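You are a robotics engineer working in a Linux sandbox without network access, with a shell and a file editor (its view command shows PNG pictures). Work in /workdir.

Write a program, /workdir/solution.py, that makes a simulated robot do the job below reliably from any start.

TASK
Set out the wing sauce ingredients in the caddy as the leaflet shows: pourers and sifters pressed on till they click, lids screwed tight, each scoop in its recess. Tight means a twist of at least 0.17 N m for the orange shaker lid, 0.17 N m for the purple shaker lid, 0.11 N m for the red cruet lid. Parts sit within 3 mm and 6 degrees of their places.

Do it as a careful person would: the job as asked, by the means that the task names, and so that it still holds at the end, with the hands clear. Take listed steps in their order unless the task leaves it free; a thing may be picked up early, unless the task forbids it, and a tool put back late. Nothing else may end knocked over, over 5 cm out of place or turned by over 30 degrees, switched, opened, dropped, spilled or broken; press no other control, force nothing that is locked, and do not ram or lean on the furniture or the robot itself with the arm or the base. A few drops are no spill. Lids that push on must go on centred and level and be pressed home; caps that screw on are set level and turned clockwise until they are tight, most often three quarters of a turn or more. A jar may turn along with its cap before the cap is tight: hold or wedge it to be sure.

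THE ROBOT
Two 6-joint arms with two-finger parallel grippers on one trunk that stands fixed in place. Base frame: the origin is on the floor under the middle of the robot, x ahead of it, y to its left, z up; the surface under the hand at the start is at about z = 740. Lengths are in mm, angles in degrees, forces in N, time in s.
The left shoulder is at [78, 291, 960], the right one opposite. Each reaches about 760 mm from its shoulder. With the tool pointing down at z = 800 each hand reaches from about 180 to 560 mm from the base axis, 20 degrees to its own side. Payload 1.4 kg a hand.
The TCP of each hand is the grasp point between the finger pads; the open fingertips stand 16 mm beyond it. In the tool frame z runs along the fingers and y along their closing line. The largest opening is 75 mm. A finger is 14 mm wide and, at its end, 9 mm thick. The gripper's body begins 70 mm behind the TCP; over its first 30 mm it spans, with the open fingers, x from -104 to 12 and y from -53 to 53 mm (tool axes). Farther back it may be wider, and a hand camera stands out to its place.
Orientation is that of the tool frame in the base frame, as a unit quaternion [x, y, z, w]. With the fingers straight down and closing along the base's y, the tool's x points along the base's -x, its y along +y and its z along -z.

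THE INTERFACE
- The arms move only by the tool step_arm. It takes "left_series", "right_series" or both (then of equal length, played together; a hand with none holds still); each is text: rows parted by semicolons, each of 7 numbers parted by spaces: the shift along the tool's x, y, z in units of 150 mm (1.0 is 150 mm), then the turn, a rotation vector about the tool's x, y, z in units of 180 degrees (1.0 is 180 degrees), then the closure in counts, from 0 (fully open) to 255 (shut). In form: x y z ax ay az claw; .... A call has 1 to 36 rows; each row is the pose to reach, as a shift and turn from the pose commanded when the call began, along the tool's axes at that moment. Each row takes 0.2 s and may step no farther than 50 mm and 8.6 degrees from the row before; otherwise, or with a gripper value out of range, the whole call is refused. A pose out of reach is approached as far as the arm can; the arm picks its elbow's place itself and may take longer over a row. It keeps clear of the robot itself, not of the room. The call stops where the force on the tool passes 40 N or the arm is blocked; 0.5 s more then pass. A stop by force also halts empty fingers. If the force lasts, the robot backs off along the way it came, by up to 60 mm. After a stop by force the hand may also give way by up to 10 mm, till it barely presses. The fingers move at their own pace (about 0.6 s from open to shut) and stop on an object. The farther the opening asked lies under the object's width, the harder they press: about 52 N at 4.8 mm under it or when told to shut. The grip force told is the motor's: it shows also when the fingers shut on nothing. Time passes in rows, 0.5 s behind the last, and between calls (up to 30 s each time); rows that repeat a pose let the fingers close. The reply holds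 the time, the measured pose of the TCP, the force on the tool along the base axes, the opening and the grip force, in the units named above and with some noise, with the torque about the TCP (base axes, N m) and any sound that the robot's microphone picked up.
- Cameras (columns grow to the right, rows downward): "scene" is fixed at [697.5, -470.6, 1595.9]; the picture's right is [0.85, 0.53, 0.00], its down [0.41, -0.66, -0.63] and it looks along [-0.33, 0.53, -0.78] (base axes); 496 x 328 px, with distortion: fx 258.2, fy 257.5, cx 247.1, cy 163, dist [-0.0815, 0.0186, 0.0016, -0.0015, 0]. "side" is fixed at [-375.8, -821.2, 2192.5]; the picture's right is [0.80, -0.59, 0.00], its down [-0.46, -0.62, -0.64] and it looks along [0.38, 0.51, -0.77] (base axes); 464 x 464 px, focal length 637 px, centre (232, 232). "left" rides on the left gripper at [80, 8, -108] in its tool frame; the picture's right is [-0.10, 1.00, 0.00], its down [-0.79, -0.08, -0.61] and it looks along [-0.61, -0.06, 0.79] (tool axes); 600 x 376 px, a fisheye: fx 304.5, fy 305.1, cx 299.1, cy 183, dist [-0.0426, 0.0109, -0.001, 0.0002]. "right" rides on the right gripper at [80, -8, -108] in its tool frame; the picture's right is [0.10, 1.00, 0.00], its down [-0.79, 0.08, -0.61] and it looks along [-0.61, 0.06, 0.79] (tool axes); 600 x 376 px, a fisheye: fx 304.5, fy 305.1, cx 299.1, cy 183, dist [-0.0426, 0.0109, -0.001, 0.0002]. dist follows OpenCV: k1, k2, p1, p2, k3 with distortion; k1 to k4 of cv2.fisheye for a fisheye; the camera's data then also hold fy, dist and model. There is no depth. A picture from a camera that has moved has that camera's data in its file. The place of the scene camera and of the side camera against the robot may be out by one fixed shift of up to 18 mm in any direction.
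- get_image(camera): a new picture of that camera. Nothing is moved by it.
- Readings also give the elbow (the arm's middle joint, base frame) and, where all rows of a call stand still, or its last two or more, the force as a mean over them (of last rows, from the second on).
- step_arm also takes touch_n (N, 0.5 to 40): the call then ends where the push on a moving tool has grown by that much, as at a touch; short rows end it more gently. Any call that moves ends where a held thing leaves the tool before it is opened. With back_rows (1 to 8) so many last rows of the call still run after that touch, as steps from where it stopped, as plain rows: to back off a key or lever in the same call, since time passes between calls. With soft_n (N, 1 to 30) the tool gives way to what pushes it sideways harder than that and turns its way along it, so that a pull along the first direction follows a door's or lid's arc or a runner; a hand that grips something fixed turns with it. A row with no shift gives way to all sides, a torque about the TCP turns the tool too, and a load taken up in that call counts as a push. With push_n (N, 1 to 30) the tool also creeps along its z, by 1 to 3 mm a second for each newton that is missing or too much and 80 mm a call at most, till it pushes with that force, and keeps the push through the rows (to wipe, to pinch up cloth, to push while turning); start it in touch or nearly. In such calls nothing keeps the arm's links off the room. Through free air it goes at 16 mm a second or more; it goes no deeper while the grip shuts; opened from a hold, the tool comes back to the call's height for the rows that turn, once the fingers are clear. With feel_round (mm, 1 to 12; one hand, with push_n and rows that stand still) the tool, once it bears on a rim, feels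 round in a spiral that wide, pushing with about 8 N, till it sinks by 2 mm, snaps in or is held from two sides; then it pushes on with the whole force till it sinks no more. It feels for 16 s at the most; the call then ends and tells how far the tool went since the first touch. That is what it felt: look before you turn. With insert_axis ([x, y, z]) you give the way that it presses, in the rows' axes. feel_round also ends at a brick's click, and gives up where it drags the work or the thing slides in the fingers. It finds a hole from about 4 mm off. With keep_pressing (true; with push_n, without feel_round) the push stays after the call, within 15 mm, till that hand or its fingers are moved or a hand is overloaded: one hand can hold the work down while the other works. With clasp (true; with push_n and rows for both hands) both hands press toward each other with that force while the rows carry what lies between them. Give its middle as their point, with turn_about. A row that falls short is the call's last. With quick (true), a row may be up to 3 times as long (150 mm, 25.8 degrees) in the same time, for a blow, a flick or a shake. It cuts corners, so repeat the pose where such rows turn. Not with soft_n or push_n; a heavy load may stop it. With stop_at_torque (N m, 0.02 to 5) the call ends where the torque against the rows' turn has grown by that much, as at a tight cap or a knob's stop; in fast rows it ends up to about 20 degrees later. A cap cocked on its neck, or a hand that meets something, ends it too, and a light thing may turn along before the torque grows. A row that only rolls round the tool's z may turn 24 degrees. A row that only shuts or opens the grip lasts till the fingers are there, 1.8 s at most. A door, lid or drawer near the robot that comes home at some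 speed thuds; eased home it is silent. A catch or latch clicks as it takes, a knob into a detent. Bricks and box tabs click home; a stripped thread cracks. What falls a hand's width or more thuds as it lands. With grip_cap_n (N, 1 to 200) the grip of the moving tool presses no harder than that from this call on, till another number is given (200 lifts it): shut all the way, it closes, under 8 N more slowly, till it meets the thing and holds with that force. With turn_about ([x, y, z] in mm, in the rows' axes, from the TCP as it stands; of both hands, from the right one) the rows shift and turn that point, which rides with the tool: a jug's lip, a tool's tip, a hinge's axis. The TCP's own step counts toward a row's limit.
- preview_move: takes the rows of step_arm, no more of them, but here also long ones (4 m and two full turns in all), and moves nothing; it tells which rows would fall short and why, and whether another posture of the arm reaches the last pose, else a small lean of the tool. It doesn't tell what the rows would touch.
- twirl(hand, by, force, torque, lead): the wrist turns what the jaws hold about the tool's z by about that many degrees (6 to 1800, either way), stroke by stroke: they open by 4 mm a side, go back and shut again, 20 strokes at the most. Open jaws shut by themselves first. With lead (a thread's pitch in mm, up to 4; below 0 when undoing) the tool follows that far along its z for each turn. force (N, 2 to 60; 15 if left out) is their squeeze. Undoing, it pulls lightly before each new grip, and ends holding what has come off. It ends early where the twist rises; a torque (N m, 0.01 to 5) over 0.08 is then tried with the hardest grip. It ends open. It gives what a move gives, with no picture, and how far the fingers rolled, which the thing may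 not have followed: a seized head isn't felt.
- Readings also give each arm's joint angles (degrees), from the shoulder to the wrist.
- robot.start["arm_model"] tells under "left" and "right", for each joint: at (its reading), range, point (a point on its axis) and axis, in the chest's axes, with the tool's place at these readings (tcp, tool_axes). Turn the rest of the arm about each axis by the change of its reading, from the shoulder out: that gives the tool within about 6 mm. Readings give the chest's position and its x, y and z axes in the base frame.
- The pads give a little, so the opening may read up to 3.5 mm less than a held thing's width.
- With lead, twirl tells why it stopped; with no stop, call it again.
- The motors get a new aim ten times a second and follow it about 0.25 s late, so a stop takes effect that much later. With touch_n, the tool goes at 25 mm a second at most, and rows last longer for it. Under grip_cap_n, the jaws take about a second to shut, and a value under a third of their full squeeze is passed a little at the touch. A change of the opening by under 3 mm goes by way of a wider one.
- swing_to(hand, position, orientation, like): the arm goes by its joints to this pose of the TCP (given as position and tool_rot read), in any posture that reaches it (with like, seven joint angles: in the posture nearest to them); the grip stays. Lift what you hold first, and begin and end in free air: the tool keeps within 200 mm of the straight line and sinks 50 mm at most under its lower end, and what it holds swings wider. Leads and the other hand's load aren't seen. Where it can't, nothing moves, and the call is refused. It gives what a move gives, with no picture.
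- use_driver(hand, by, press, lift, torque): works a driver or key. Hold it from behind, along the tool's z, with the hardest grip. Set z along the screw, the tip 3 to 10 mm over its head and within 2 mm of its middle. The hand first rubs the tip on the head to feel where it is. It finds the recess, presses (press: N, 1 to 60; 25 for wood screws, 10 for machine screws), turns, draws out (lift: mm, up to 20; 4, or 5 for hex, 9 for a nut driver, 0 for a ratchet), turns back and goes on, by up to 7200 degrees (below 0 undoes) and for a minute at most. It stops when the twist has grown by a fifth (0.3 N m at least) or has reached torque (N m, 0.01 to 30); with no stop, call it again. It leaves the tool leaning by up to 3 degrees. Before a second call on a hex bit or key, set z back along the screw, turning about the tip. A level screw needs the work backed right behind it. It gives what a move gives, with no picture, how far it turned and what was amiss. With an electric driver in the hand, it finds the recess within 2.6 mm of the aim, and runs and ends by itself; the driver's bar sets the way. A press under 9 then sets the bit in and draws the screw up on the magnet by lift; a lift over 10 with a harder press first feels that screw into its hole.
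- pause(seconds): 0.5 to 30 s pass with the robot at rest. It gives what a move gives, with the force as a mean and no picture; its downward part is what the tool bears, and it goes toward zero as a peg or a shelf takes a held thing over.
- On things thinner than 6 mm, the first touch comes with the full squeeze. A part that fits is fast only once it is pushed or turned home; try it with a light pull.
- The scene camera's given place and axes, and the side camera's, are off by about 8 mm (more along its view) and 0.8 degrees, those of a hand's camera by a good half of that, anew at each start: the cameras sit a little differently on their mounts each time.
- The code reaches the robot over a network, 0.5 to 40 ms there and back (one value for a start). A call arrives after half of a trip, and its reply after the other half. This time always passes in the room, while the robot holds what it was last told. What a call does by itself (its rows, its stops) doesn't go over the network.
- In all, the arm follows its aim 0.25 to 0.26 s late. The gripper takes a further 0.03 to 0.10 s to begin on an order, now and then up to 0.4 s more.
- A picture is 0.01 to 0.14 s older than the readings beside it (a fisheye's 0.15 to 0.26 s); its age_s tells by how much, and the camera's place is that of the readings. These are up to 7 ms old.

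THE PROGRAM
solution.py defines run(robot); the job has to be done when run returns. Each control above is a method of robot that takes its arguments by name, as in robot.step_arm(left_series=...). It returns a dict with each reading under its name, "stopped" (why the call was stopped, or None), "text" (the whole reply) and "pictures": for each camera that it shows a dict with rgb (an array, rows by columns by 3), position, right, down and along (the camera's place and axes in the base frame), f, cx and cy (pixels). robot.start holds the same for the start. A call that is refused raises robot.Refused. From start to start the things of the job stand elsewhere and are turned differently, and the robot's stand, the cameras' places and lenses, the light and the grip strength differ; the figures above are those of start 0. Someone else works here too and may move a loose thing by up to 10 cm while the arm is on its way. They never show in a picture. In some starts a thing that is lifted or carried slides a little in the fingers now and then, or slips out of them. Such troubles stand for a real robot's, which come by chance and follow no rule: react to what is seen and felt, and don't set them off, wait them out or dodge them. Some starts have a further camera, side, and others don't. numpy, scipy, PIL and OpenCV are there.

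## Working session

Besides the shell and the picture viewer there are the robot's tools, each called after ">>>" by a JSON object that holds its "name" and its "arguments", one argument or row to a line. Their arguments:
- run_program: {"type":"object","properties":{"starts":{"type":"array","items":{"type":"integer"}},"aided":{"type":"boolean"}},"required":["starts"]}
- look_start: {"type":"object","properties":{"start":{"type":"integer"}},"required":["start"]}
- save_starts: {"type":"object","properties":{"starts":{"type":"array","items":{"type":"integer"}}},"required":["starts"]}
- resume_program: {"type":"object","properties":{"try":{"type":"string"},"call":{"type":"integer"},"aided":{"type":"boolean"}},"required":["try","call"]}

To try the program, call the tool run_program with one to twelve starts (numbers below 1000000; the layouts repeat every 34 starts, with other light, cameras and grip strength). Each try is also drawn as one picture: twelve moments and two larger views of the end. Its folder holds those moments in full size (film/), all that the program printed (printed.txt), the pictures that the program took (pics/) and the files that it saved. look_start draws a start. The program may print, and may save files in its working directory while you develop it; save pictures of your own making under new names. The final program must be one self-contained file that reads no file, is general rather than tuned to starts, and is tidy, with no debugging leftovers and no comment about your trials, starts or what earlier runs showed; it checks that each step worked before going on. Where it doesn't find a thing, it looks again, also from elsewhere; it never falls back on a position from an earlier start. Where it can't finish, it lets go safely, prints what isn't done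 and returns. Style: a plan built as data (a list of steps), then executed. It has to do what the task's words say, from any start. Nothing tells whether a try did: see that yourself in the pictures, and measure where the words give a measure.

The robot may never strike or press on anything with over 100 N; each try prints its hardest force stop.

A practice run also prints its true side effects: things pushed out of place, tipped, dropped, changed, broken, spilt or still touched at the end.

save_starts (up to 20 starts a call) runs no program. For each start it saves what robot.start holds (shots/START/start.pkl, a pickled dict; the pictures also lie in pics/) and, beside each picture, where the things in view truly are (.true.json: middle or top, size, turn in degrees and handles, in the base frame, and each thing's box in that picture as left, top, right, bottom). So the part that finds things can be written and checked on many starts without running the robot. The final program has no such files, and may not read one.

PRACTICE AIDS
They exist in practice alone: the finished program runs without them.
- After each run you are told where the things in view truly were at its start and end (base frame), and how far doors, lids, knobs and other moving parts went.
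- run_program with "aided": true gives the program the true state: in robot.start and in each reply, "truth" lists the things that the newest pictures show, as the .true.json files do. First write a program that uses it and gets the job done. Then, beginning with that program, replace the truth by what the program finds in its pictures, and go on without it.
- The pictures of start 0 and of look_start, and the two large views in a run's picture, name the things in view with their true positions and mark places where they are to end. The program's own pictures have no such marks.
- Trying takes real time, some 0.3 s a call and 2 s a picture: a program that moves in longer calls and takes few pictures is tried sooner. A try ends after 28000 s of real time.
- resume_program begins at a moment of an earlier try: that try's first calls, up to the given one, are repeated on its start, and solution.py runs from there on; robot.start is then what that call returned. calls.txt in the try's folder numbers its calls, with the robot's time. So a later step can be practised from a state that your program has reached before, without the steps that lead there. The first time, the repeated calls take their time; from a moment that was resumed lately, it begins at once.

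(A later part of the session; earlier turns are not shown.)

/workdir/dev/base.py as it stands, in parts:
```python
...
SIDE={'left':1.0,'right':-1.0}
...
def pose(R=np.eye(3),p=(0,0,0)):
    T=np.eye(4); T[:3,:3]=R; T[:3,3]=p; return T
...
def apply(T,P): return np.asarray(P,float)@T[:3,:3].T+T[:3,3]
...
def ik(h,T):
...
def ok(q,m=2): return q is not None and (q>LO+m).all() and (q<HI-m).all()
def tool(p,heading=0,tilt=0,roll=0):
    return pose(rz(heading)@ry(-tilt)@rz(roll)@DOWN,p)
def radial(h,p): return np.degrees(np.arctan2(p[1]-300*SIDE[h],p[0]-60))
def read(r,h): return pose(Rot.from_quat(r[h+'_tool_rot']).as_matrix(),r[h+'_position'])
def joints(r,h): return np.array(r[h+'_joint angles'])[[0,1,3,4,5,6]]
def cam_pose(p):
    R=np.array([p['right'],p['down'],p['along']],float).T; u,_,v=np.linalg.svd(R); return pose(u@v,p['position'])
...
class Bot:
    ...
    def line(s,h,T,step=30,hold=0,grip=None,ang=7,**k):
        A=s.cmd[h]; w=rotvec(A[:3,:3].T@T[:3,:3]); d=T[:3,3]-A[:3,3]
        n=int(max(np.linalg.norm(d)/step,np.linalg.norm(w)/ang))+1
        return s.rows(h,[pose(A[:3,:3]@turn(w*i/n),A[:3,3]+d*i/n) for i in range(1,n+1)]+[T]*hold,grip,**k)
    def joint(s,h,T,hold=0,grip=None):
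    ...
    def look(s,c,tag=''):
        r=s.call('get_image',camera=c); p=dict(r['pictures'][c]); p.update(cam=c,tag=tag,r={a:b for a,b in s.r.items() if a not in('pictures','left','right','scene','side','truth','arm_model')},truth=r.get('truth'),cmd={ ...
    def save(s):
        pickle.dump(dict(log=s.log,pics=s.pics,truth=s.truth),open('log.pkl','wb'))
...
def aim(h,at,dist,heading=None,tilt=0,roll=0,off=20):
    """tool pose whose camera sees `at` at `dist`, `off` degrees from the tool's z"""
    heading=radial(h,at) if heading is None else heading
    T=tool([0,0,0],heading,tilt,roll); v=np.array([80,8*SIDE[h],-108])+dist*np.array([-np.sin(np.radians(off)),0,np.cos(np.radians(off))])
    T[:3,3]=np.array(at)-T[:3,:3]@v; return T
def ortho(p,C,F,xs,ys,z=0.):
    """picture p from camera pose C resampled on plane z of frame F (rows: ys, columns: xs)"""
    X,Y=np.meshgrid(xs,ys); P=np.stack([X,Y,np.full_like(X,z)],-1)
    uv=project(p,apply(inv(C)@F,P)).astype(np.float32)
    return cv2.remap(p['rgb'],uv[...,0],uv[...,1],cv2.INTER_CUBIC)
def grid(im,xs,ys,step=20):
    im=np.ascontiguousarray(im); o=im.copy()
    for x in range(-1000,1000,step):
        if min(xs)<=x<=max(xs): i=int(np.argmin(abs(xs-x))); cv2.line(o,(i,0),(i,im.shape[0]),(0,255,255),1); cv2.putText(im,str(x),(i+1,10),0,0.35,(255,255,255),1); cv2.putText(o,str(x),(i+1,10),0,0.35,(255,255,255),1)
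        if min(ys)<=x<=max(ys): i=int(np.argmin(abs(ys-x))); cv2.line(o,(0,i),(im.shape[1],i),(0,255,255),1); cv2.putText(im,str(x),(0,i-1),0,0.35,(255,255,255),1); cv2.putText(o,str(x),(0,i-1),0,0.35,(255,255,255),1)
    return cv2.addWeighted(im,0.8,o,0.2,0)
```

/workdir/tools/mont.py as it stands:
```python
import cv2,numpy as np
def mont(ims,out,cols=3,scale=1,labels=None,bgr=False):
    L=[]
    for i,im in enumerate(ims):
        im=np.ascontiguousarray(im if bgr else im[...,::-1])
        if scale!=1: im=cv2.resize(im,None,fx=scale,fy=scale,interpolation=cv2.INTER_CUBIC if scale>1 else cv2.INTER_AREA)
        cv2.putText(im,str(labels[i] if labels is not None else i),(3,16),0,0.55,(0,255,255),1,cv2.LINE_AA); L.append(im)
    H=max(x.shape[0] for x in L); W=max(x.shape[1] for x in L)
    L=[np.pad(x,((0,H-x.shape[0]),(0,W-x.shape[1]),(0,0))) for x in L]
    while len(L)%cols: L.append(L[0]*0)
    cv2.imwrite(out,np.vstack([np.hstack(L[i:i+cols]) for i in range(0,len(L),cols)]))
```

```bash
cd /workdir
cat > solution.py <<'E'
import sys; sys.path.insert(0,'/workdir/dev')
from base import *
def run(robot):
    b=Bot(robot); rng=np.random.default_rng(1)
    T={t['name']:t for t in b.truth}; c=np.array(T['bamboo caddy']['centre']); c[2]=750
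    T['red lid']=dict(centre=[452,-262,752])
    park={h:tool([60+250*np.cos(1.0),SIDE[h]*(300+250*np.sin(1.0)),1000],SIDE[h]*57) for h in SIDE}
    def calib(h,N):
        n=0
        while n<N:
            at=c+[rng.uniform(-50,50),rng.uniform(-80,80),0]
            P=aim(h,at,rng.uniform(280,400),radial(h,at)+rng.uniform(-40,40),rng.uniform(-20,25),rng.uniform(-1,1)*(70 if n%2 else 20),rng.uniform(12,25))
            if not ok(ik(h,P),5) or P[2,3]<900 or P[0,3]>480: continue
            b.joint(h,P,hold=3); b.look(h,'caddy'); n+=1
    b.joint('right',park['right']); calib('left',6)
    for n in ['soy cruet','vinegar cruet','ginger shaker','garlic shaker','maple cruet']:
        at=np.array(T[n]['centre']); at[2]+=15
        for tl,d,dh in((0,190,0),(25,190,0),(40,230,25),(35,230,-30)):
            P=aim('left',at,d,radial('left',at)+dh,tl,0,15)
            if not ok(ik('left',P)) or P[2,3]<880: P=aim('left',at,d+50,radial('left',at)+dh,tl,0,20)
            if ok(ik('left',P)) and P[2,3]>=880:
                U=P.copy(); U[2,3]=max(P[2,3],930); b.joint('left',U); b.line('left',P,hold=3); b.look('left',n); b.line('left',U)
    b.joint('left',park['left']); calib('right',6)
    for n in ['beige pourer','blue pourer','white sifter','yellow sifter','purple shaker lid','red lid','tablespoon scoop','half tablespoon scoop','teaspoon scoop','half teaspoon scoop']:
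        at=np.array(T[n]['centre'])
        for tl,d,dh,off in((-10,165,0,15),(0,175,50,33),(25,175,0,33),(20,185,-40,33)):
            P=aim('right',at,d,radial('right',at)+dh,tl,0,off)
            P[2,3]=max(P[2,3],790 if 'scoop' not in n else 795)
            if ok(ik('right',P)):
                U=P.copy(); U[2,3]+=50; b.joint('right',U); b.line('right',P,hold=3); b.look('right',n); b.line('right',U)
    b.joint('right',tool([330,-150,930],0))
    for roll,g in((0,0),(90,0),(0,255),(45,128),(135,0)):
        b.joint('right',tool([370,-130,900],roll),grip=g,hold=4)
        b.look('right','fingers')
        P=aim('left',[370,-130,960],330,-55,60,0,22); b.joint('left',P,hold=3); b.look('left','gripper'); 
    b.save()
E
```

```text
(no output)
```

>>> {"name": "run_program", "arguments": {
  "starts": [0],
  "aided": true
}}

```text
start 0: the program crashed; ended at 23 s after 16 calls; force stops 0; side effects: none; picture: runs/006_start0/film.png
truly, at the start (base frame, mm): bamboo caddy middle [380.0, 159.0, 757.0], turned -91.0 degrees; soy cruet middle [434.0, 489.0, 805.0], turned -63.0 degrees; vinegar cruet middle [303.0, 439.0, 807.0], turned 92.0 degrees; ginger shaker middle [295.0, 616.0, 784.0], turned 0.0 degrees; garlic shaker middle [614.0, 501.0, 787.0], turned -62.0 degrees; maple cruet middle [528.0, 499.0, 808.0], turned 59.0 degrees; half tablespoon scoop middle [345.0, -57.0, 752.0], turned -99.0 degrees; half teaspoon scoop middle [402.0, -312.0, 748.0], turned -61.0 degrees; teaspoon scoop middle [264.0, -183.0, 752.0], turned -73.0 degrees; tablespoon scoop middle [220.0, -35.0, 750.0], turned -180.0 degrees; blue pourer middle [277.0, -313.0, 754.0], turned 118.0 degrees; beige pourer middle [528.0, -92.0, 758.0], turned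 131.0 degrees; yellow sifter middle [528.0, -316.0, 745.0], turned -118.0 degrees; orange shaker lid middle [540.0, 106.0, 750.0], turned 82.0 degrees; white sifter middle [455.0, -72.0, 749.0], turned -90.0 degrees; purple shaker lid middle [620.0, -169.0, 750.0], turned -39.0 degrees
truly, at the end (base frame, mm): bamboo caddy middle [380.0, 159.0, 757.0], turned -91.0 degrees; soy cruet middle [434.0, 489.0, 805.0], turned -63.0 degrees; vinegar cruet middle [303.0, 439.0, 807.0], turned 92.0 degrees; ginger shaker middle [295.0, 616.0, 784.0], turned 0.0 degrees; garlic shaker middle [614.0, 501.0, 787.0], turned -62.0 degrees; maple cruet middle [528.0, 499.0, 808.0], turned 59.0 degrees; half tablespoon scoop middle [345.0, -57.0, 752.0], turned -99.0 degrees; half teaspoon scoop middle [402.0, -312.0, 748.0], turned -61.0 degrees; teaspoon scoop middle [264.0, -183.0, 752.0], turned -73.0 degrees; tablespoon scoop middle [220.0, -35.0, 750.0], turned -180.0 degrees; blue pourer middle [277.0, -313.0, 754.0], turned 118.0 degrees; beige pourer middle [528.0, -92.0, 758.0], turned 131.0 degrees; yellow sifter middle [528.0, -316.0, 745.0], turned -118.0 degrees; orange shaker lid middle [540.0, 106.0, 750.0], turned 82.0 degrees; white sifter middle [455.0, -72.0, 749.0], turned -90.0 degrees; purple shaker lid middle [620.0, -169.0, 750.0], turned -39.0 degrees
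unreachable [465.12 495.76 930.  ] None
Traceback (most recent call last):
  File "solution.py", line 22, in run
    U=P.copy(); U[2,3]=max(P[2,3],930); b.joint('left',U); b.line('left',P,hold=3); b.look('left',n); b.line('left',U)
                                        ~~~~~~~^^^^^^^^^^
  File "/workdir/dev/base.py", line 88, in joint
    Ts=[fk(h,a+(b-a)*i/n) for i in range(n+1)]
                ~^~
TypeError: unsupported operand type(s) for -: 'float' and 'NoneType'
```

```bash
cd /workdir; python3 - <<'E'
s=open('solution.py').read()
a=s.index("        for tl,d,dh in((0,190"); b=s.index("    b.joint('left',park['left']); calib")
s=s[:a]+'''        for tl,d,dh in((0,215,0),(25,215,0),(40,240,20),(35,240,-25)):
            for k in range(0,40,4):
                P=aim('left',at,d,radial('left',at)+dh,tl+k,0,15); P[2,3]=max(P[2,3],905 if tl+k<35 else 930)
                if ok(ik('left',P),6): b.joint('left',P,hold=3); b.look('left',n); break
'''+s[b:]
a=s.index("            P=aim('right',at,d,radial"); b=s.index("    b.joint('right',tool([330")
s=s[:a]+'''            for k in range(0,30,3):
                P=aim('right',at,d,radial('right',at)+dh,tl+k,0,off); P[2,3]=max(P[2,3],800)
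                U=P.copy(); U[2,3]+=30
                if ok(ik('right',P),6) and ok(ik('right',U),4): b.joint('right',U); b.line('right',P,hold=3); b.look('right',n); b.line('right',U); break
'''+s[b:]
open('solution.py','w').write(s)
E
```

```text
(no output)
```

>>> {"name": "run_program", "arguments": {
  "starts": [0],
  "aided": true
}}

```text
start 0: the program ran to its end; ended at 276 s after 243 calls; force stops 0; side effects: none; picture: runs/007_start0/film.png
truly, at the start (base frame, mm): bamboo caddy middle [380.0, 159.0, 757.0], turned -91.0 degrees; soy cruet middle [434.0, 489.0, 805.0], turned -63.0 degrees; vinegar cruet middle [303.0, 439.0, 807.0], turned 92.0 degrees; ginger shaker middle [295.0, 616.0, 784.0], turned 0.0 degrees; garlic shaker middle [614.0, 501.0, 787.0], turned -62.0 degrees; maple cruet middle [528.0, 499.0, 808.0], turned 59.0 degrees; half tablespoon scoop middle [345.0, -57.0, 752.0], turned -99.0 degrees; half teaspoon scoop middle [402.0, -312.0, 748.0], turned -61.0 degrees; teaspoon scoop middle [264.0, -183.0, 752.0], turned -73.0 degrees; tablespoon scoop middle [220.0, -35.0, 750.0], turned -180.0 degrees; blue pourer middle [277.0, -313.0, 754.0], turned 118.0 degrees; beige pourer middle [528.0, -92.0, 758.0], turned 131.0 degrees; yellow sifter middle [528.0, -316.0, 745.0], turned -118.0 degrees; orange shaker lid middle [540.0, 106.0, 750.0], turned 82.0 degrees; white sifter middle [455.0, -72.0, 749.0], turned -90.0 degrees; purple shaker lid middle [620.0, -169.0, 750.0], turned -39.0 degrees
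truly, at the end (base frame, mm): bamboo caddy middle [380.0, 159.0, 757.0], turned -91.0 degrees; soy cruet middle [434.0, 489.0, 805.0], turned -63.0 degrees; vinegar cruet middle [303.0, 439.0, 807.0], turned 92.0 degrees; ginger shaker middle [295.0, 616.0, 784.0], turned 0.0 degrees; garlic shaker middle [614.0, 501.0, 787.0], turned -62.0 degrees; maple cruet middle [528.0, 499.0, 808.0], turned 59.0 degrees; half tablespoon scoop middle [345.0, -57.0, 752.0], turned -99.0 degrees; half teaspoon scoop middle [402.0, -312.0, 748.0], turned -61.0 degrees; teaspoon scoop middle [264.0, -183.0, 752.0], turned -73.0 degrees; tablespoon scoop middle [220.0, -35.0, 750.0], turned -180.0 degrees; blue pourer middle [277.0, -313.0, 754.0], turned 118.0 degrees; beige pourer middle [528.0, -92.0, 758.0], turned 131.0 degrees; yellow sifter middle [528.0, -316.0, 745.0], turned -118.0 degrees; orange shaker lid middle [540.0, 106.0, 750.0], turned 82.0 degrees; white sifter middle [455.0, -72.0, 749.0], turned -90.0 degrees; purple shaker lid middle [620.0, -169.0, 750.0], turned -39.0 degrees
```

```bash
cd /workdir; python3 - <<'E'
import sys; sys.path[:0]=['/workdir/dev','/workdir/tools']
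from base import *; from mont import mont
L=pickle.load(open('runs/007_start0/log.pkl','rb')); P=L['pics']
T={t['name']:t for t in L['truth']}; T['red lid']=dict(centre=[452,-262,752])
def crop(p,at,half,n=300):
    C=cam_pose(p); v=np.array(at)-C[:3,3]; d=np.linalg.norm(v); z=v/d; x=np.cross(z,[0,0,1]); x/=np.linalg.norm(x); y=np.cross(z,x)
    return ortho(p,C,pose(np.c_[x,y,z],at),np.linspace(-half,half,n),np.linspace(-half,half,n))
I=[i for i,p in enumerate(P) if 'cruet' in p['tag'] or ('shaker' in p['tag'] and 'lid' not in p['tag'])]
mont([crop(P[i],T[P[i]['tag']]['centre'],85,360) for i in I],'view/a.png',5,labels=I)
I=[i for i,p in enumerate(P) if p['tag'] in T and p['cam']=='right']
mont([crop(P[i],T[P[i]['tag']]['centre'],75 if 'scoop' in P[i]['tag'] else 42,240) for i in I],'view/b.png',8,labels=I)
I=[i for i,p in enumerate(P) if p['tag'] in('gripper',)]
mont([cv2.convertScaleAbs(P[i]['rgb'][::-1,::-1][100:,140:460],alpha=2) for i in I],'view/c.png',3,scale=2,labels=I)
E
```

```text
(no output)
```

View /workdir/view/a.png

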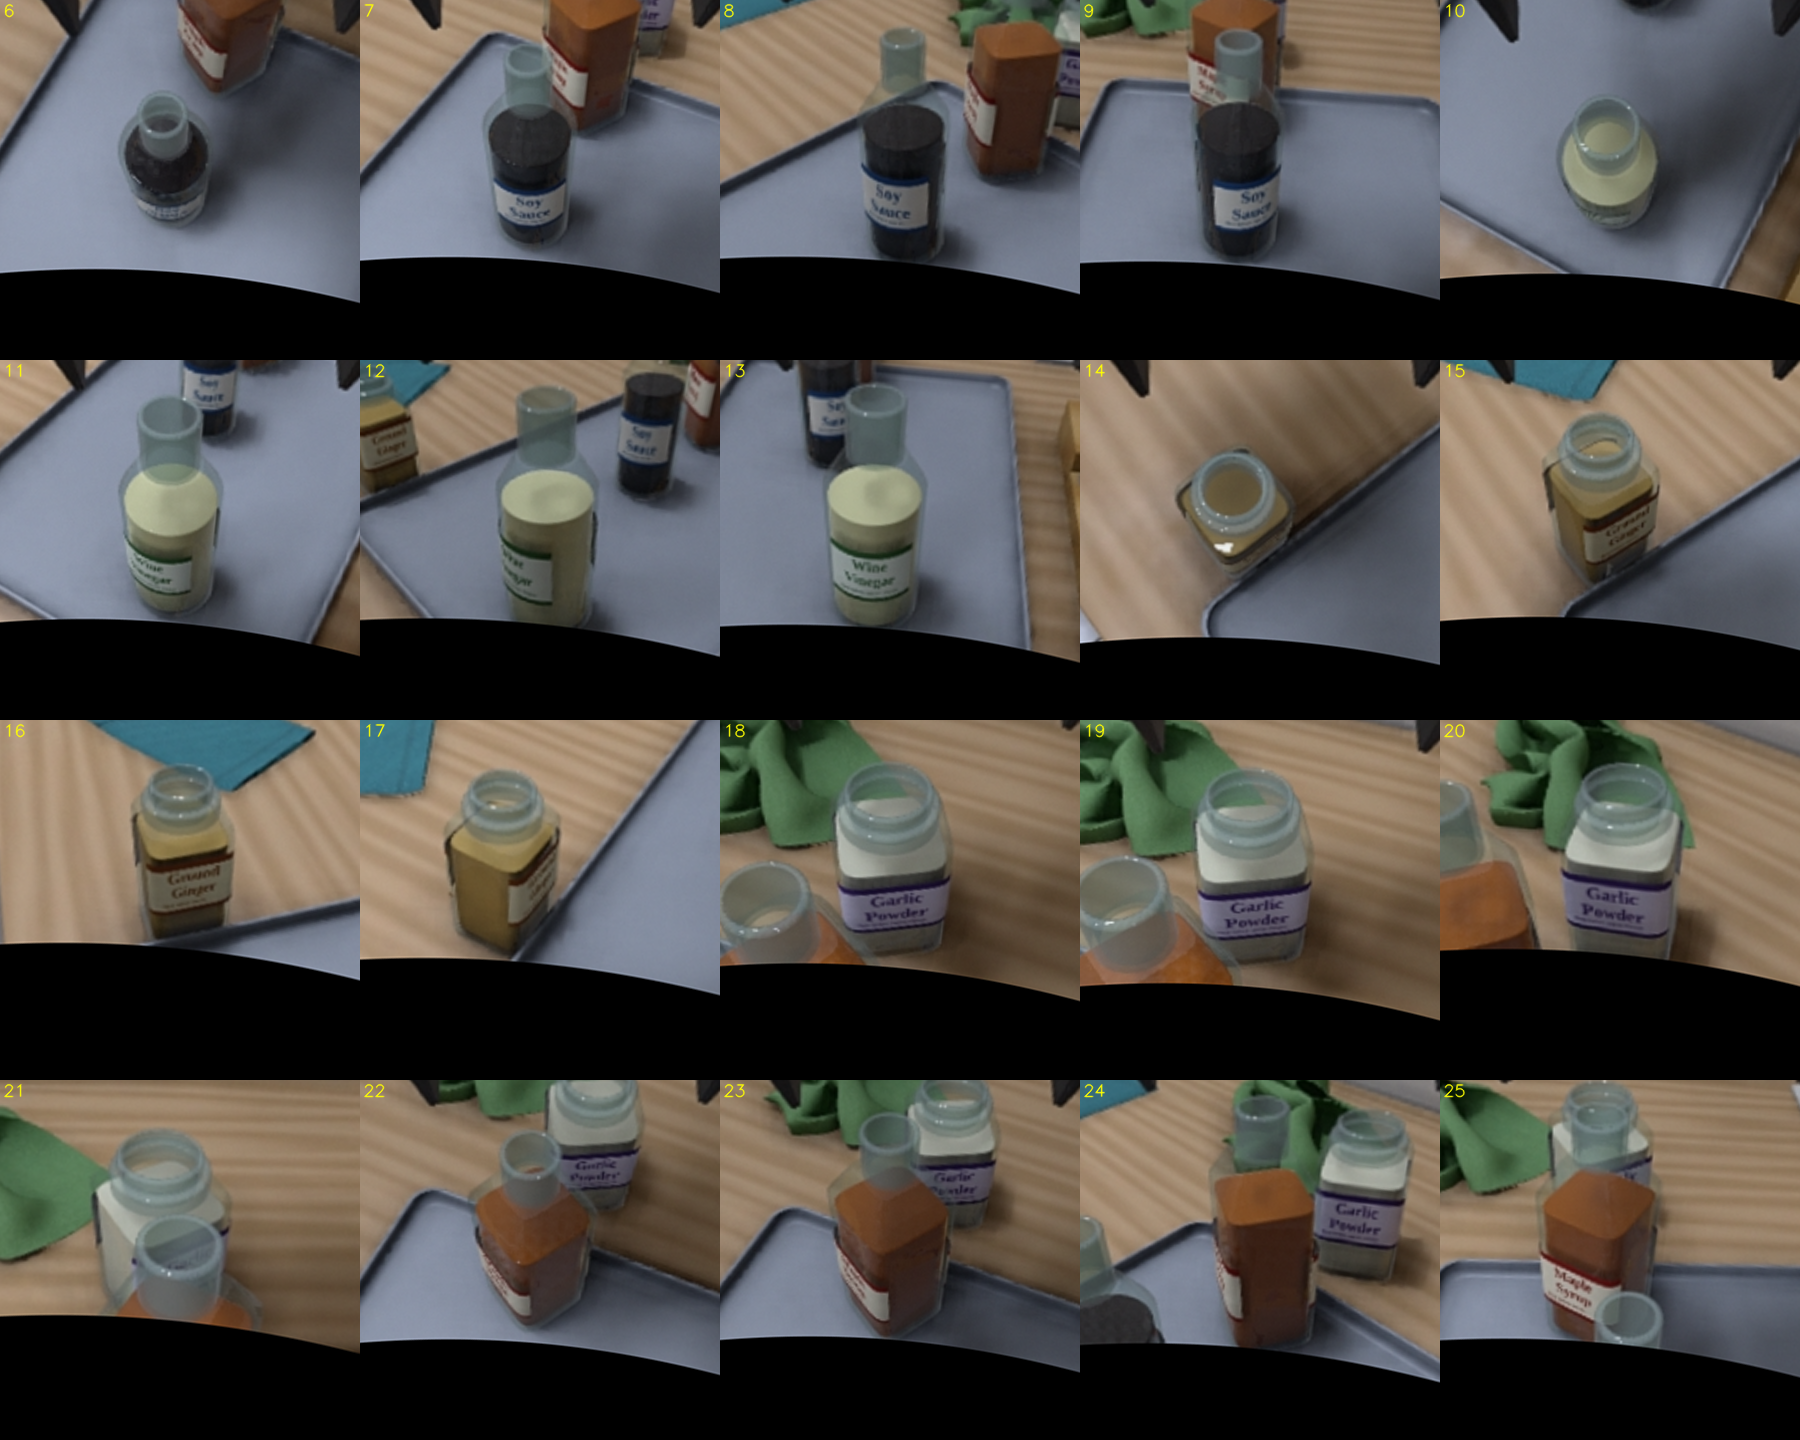

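View /workdir/view/b.png

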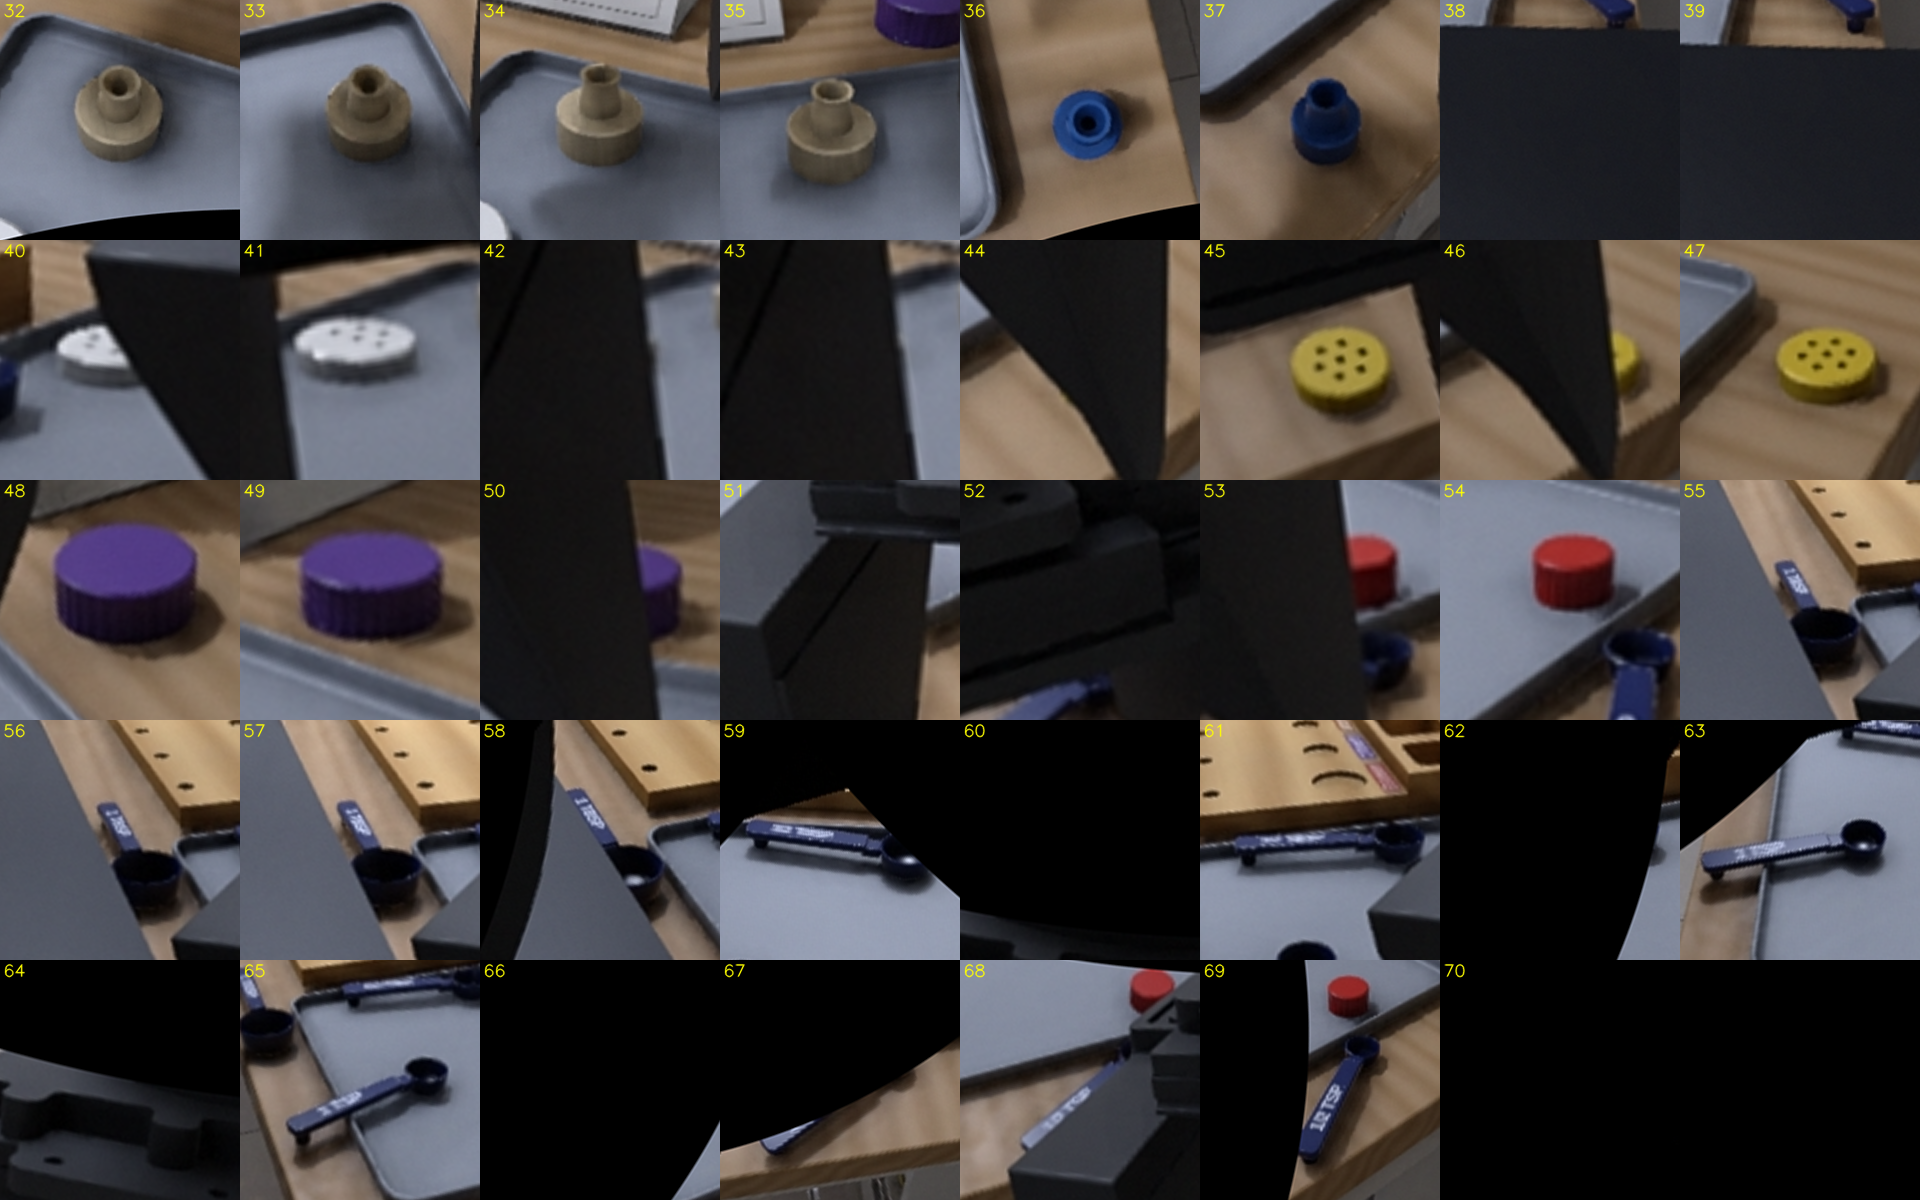

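View /workdir/view/c.png

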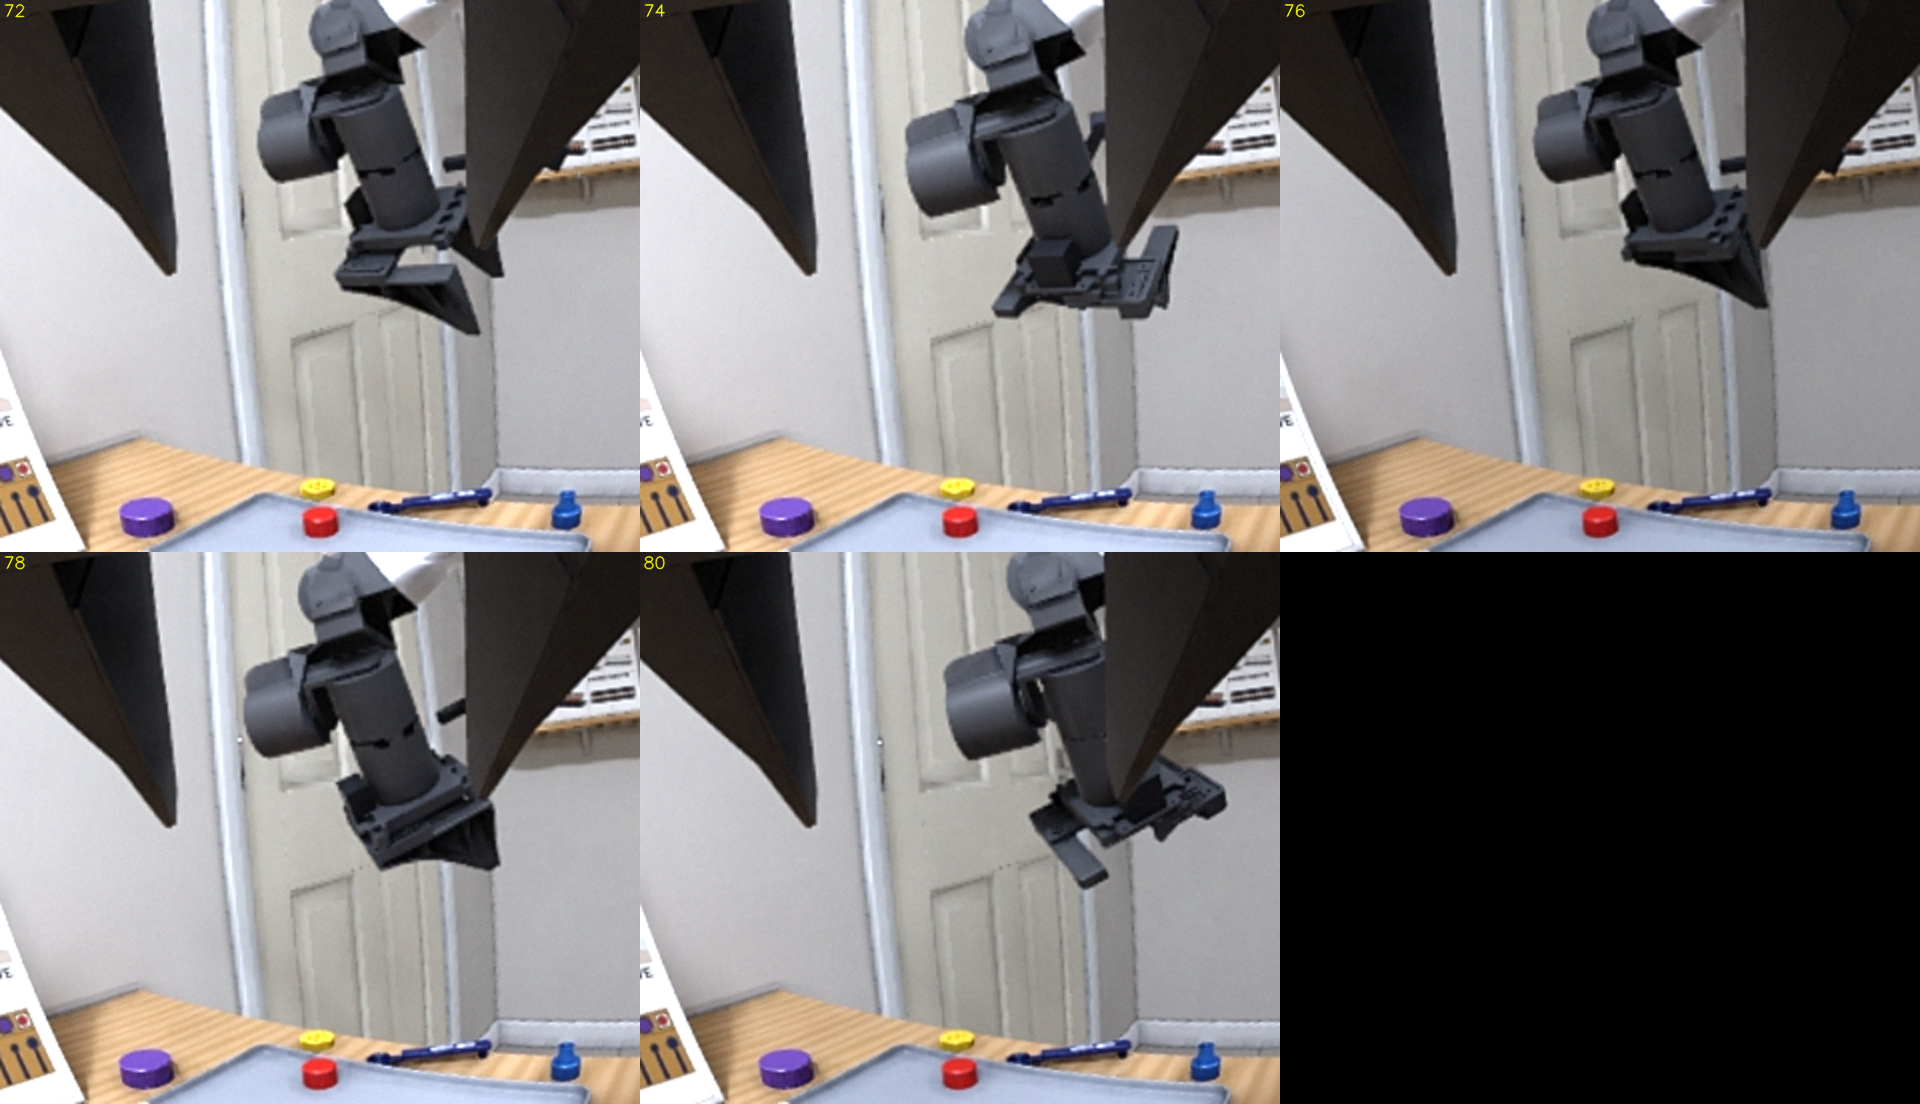

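```bash
cd /workdir; python3 - <<'E'
import sys; sys.path[:0]=['/workdir/dev','/workdir/tools']
from base import *; from mont import mont
L=pickle.load(open('runs/007_start0/log.pkl','rb')); P=L['pics']
std=set(L['log'][0][2]); n=0
for i,(name,k,r,cmd) in enumerate(L['log']):
    if name=='step_arm':
        ex={a:r[a] for a in r if a not in std and 'allow' not in a and 'mean' not in a}
        e=np.linalg.norm(read(r,'right')[:3,3]-cmd['right'][:3,3])
        if (ex or e>10) and n<9: n+=1; print(i,ex,read(r,'right')[:3,3],cmd['right'][:3,3],joints(r,'right'),ik('right',cmd['right']),apply(read(r,'right'),[80,-8,-108]))
print({a for l in L['log'] for a in l[2]})
for l in L['log']:
    for a in l[2]:
        if 'short' in a: print(a,l[2][a][:200])
E
```

```text
90 {'right hand out of reach, approached as far as the arm can': "row 8 (row 8: the arm would meet the robot's body; short by 3.0 mm and 8.0 degrees)"} [ 246.9 -306.1  830.8] [ 247.27 -303.2   830.  ] [ -0.1 -19.9 156.7  22.2  90.8  -4.7] [ -0.51 -24.05 160.08  18.99  91.23   2.65] [ 134.27 -319.18  903.4 ]
94 {'right hand out of reach, approached as far as the arm can': "row 1 (row 1: the arm would meet the robot's body; short by 5.0 mm and 7.0 degrees)"} [ 245.9 -307.3  828.8] [ 256.62 -282.69  830.  ] [ -0.5 -19.8 157.1  21.7  90.7  -4.7] [  8.59 -12.12 150.85  28.64 105.64  50.27] [ 133.32 -319.4   901.65]
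95 {} [ 246.2 -308.3  803.6] [ 256.62 -282.69  800.  ] [ -0.7 -14.1 161.1  11.6  90.7  -4.8] [  8.59  -5.72 154.73  18.36 105.64  50.27] [ 133.   -320.24  875.51]
97 {} [ 245.6 -307.6  828.4] [ 256.62 -282.69  830.  ] [ -0.6 -19.8 157.2  21.6  90.7  -4.7] [  8.59 -12.12 150.85  28.64 105.64  50.27] [ 133.02 -319.7   901.25]
98 {'right hand out of reach, approached as far as the arm can': "row 1 (row 1: the arm would meet the robot's body; short by 34.0 mm and 6.0 degrees)"} [ 246.2 -304.5  830.5] [479.3  -48.74 833.43] [  0.6 -19.9 156.8  22.1  91.1  -4.2] [30.88 65.14 37.34 72.52 90.08  0.88] [ 133.56 -317.39  903.12]
99 {} [ 257.3 -302.8  801.9] [479.3  -48.74 803.43] [  1.  -10.4 159.   10.2  91.2  -3.9] [30.88 65.62 43.22 66.16 90.08  0.88] [ 144.54 -315.9   874.3 ]
101 {} [ 245.2 -300.5  826.4] [479.3  -48.74 833.43] [  1.8 -19.2 157.5  21.   91.4  -3.2] [30.88 65.14 37.34 72.52 90.08  0.88] [ 132.93 -313.94  899.5 ]
102 {'right hand out of reach, approached as far as the arm can': "row 5 (row 5: the arm would meet the robot's body; short by 6.0 mm and 6.0 degrees)"} [ 221.3 -313.6  821.6] [444.46 -85.69 830.  ] [  5.5 -24.4 161.7  24.4  92.8 -28.4] [ 33.31  50.47  66.52  63.01  90.   -46.69] [ 127.81 -362.59  905.2 ]
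103 {'right hand out of reach, approached as far as the arm can': "row 1 (row 1: the arm would meet the robot's body; short by 10.0 mm and 0.0 degrees)"} [ 221.6 -313.1  817.3] [444.46 -85.69 800.  ] [  5.7 -22.8 162.1  22.7  92.8 -28.5] [ 33.31  52.66  69.55  57.79  90.   -46.69] [ 128.88 -362.37  901.58]
{'left_joint angles', 'text', 'clock', 'right_contact_force', 'right_joint angles', 'truth', 'right_width', 'left_mean force', 'right_grasp_force', 'left_grasp_force', 'left_elbow', 'left_position', 'right_mean force', 'left_contact_force', "left joints allow a turn about the tool's z of", 'taken', 'right_tool_rot', 'stopped', 'left_width', 'right_elbow', "right joints allow a turn about the tool's z of", 'right hand out of reach, approached as far as the arm can', 'left_moment', 'right_position', 'left_tool_rot', 'chest axes', 'chest position', 'right_moment'}
```

```bash
cd /workdir
python3 - <<'E'
import sys; sys.path[:0]=['/workdir/dev','/workdir/tools']
from base import *; from mont import mont
L=pickle.load(open('runs/007_start0/log.pkl','rb')); P=L['pics']
I=[i for i,p in enumerate(P) if p['tag'] in('fingers',)]; print([(i,P[i]['r']['right_width']) for i in I])
g=lambda im:(255*(im/255.)**0.55).astype(np.uint8)
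ims=[]
for i in (I[0],I[3],I[2]):
    im=cv2.resize(g(P[i]['rgb'])[110:360,90:520],None,fx=2.2,fy=2.2,interpolation=cv2.INTER_CUBIC)
    ims.append(grid(im,90+(np.arange(im.shape[1])+.5)/2.2-.5,110+(np.arange(im.shape[0])+.5)/2.2-.5,20))
mont(ims,'view/a.png',2)
E
```

```text
[(71, 75.0), (73, 75.0), (75, 0.1), (77, 37.0), (79, 74.9)]
```

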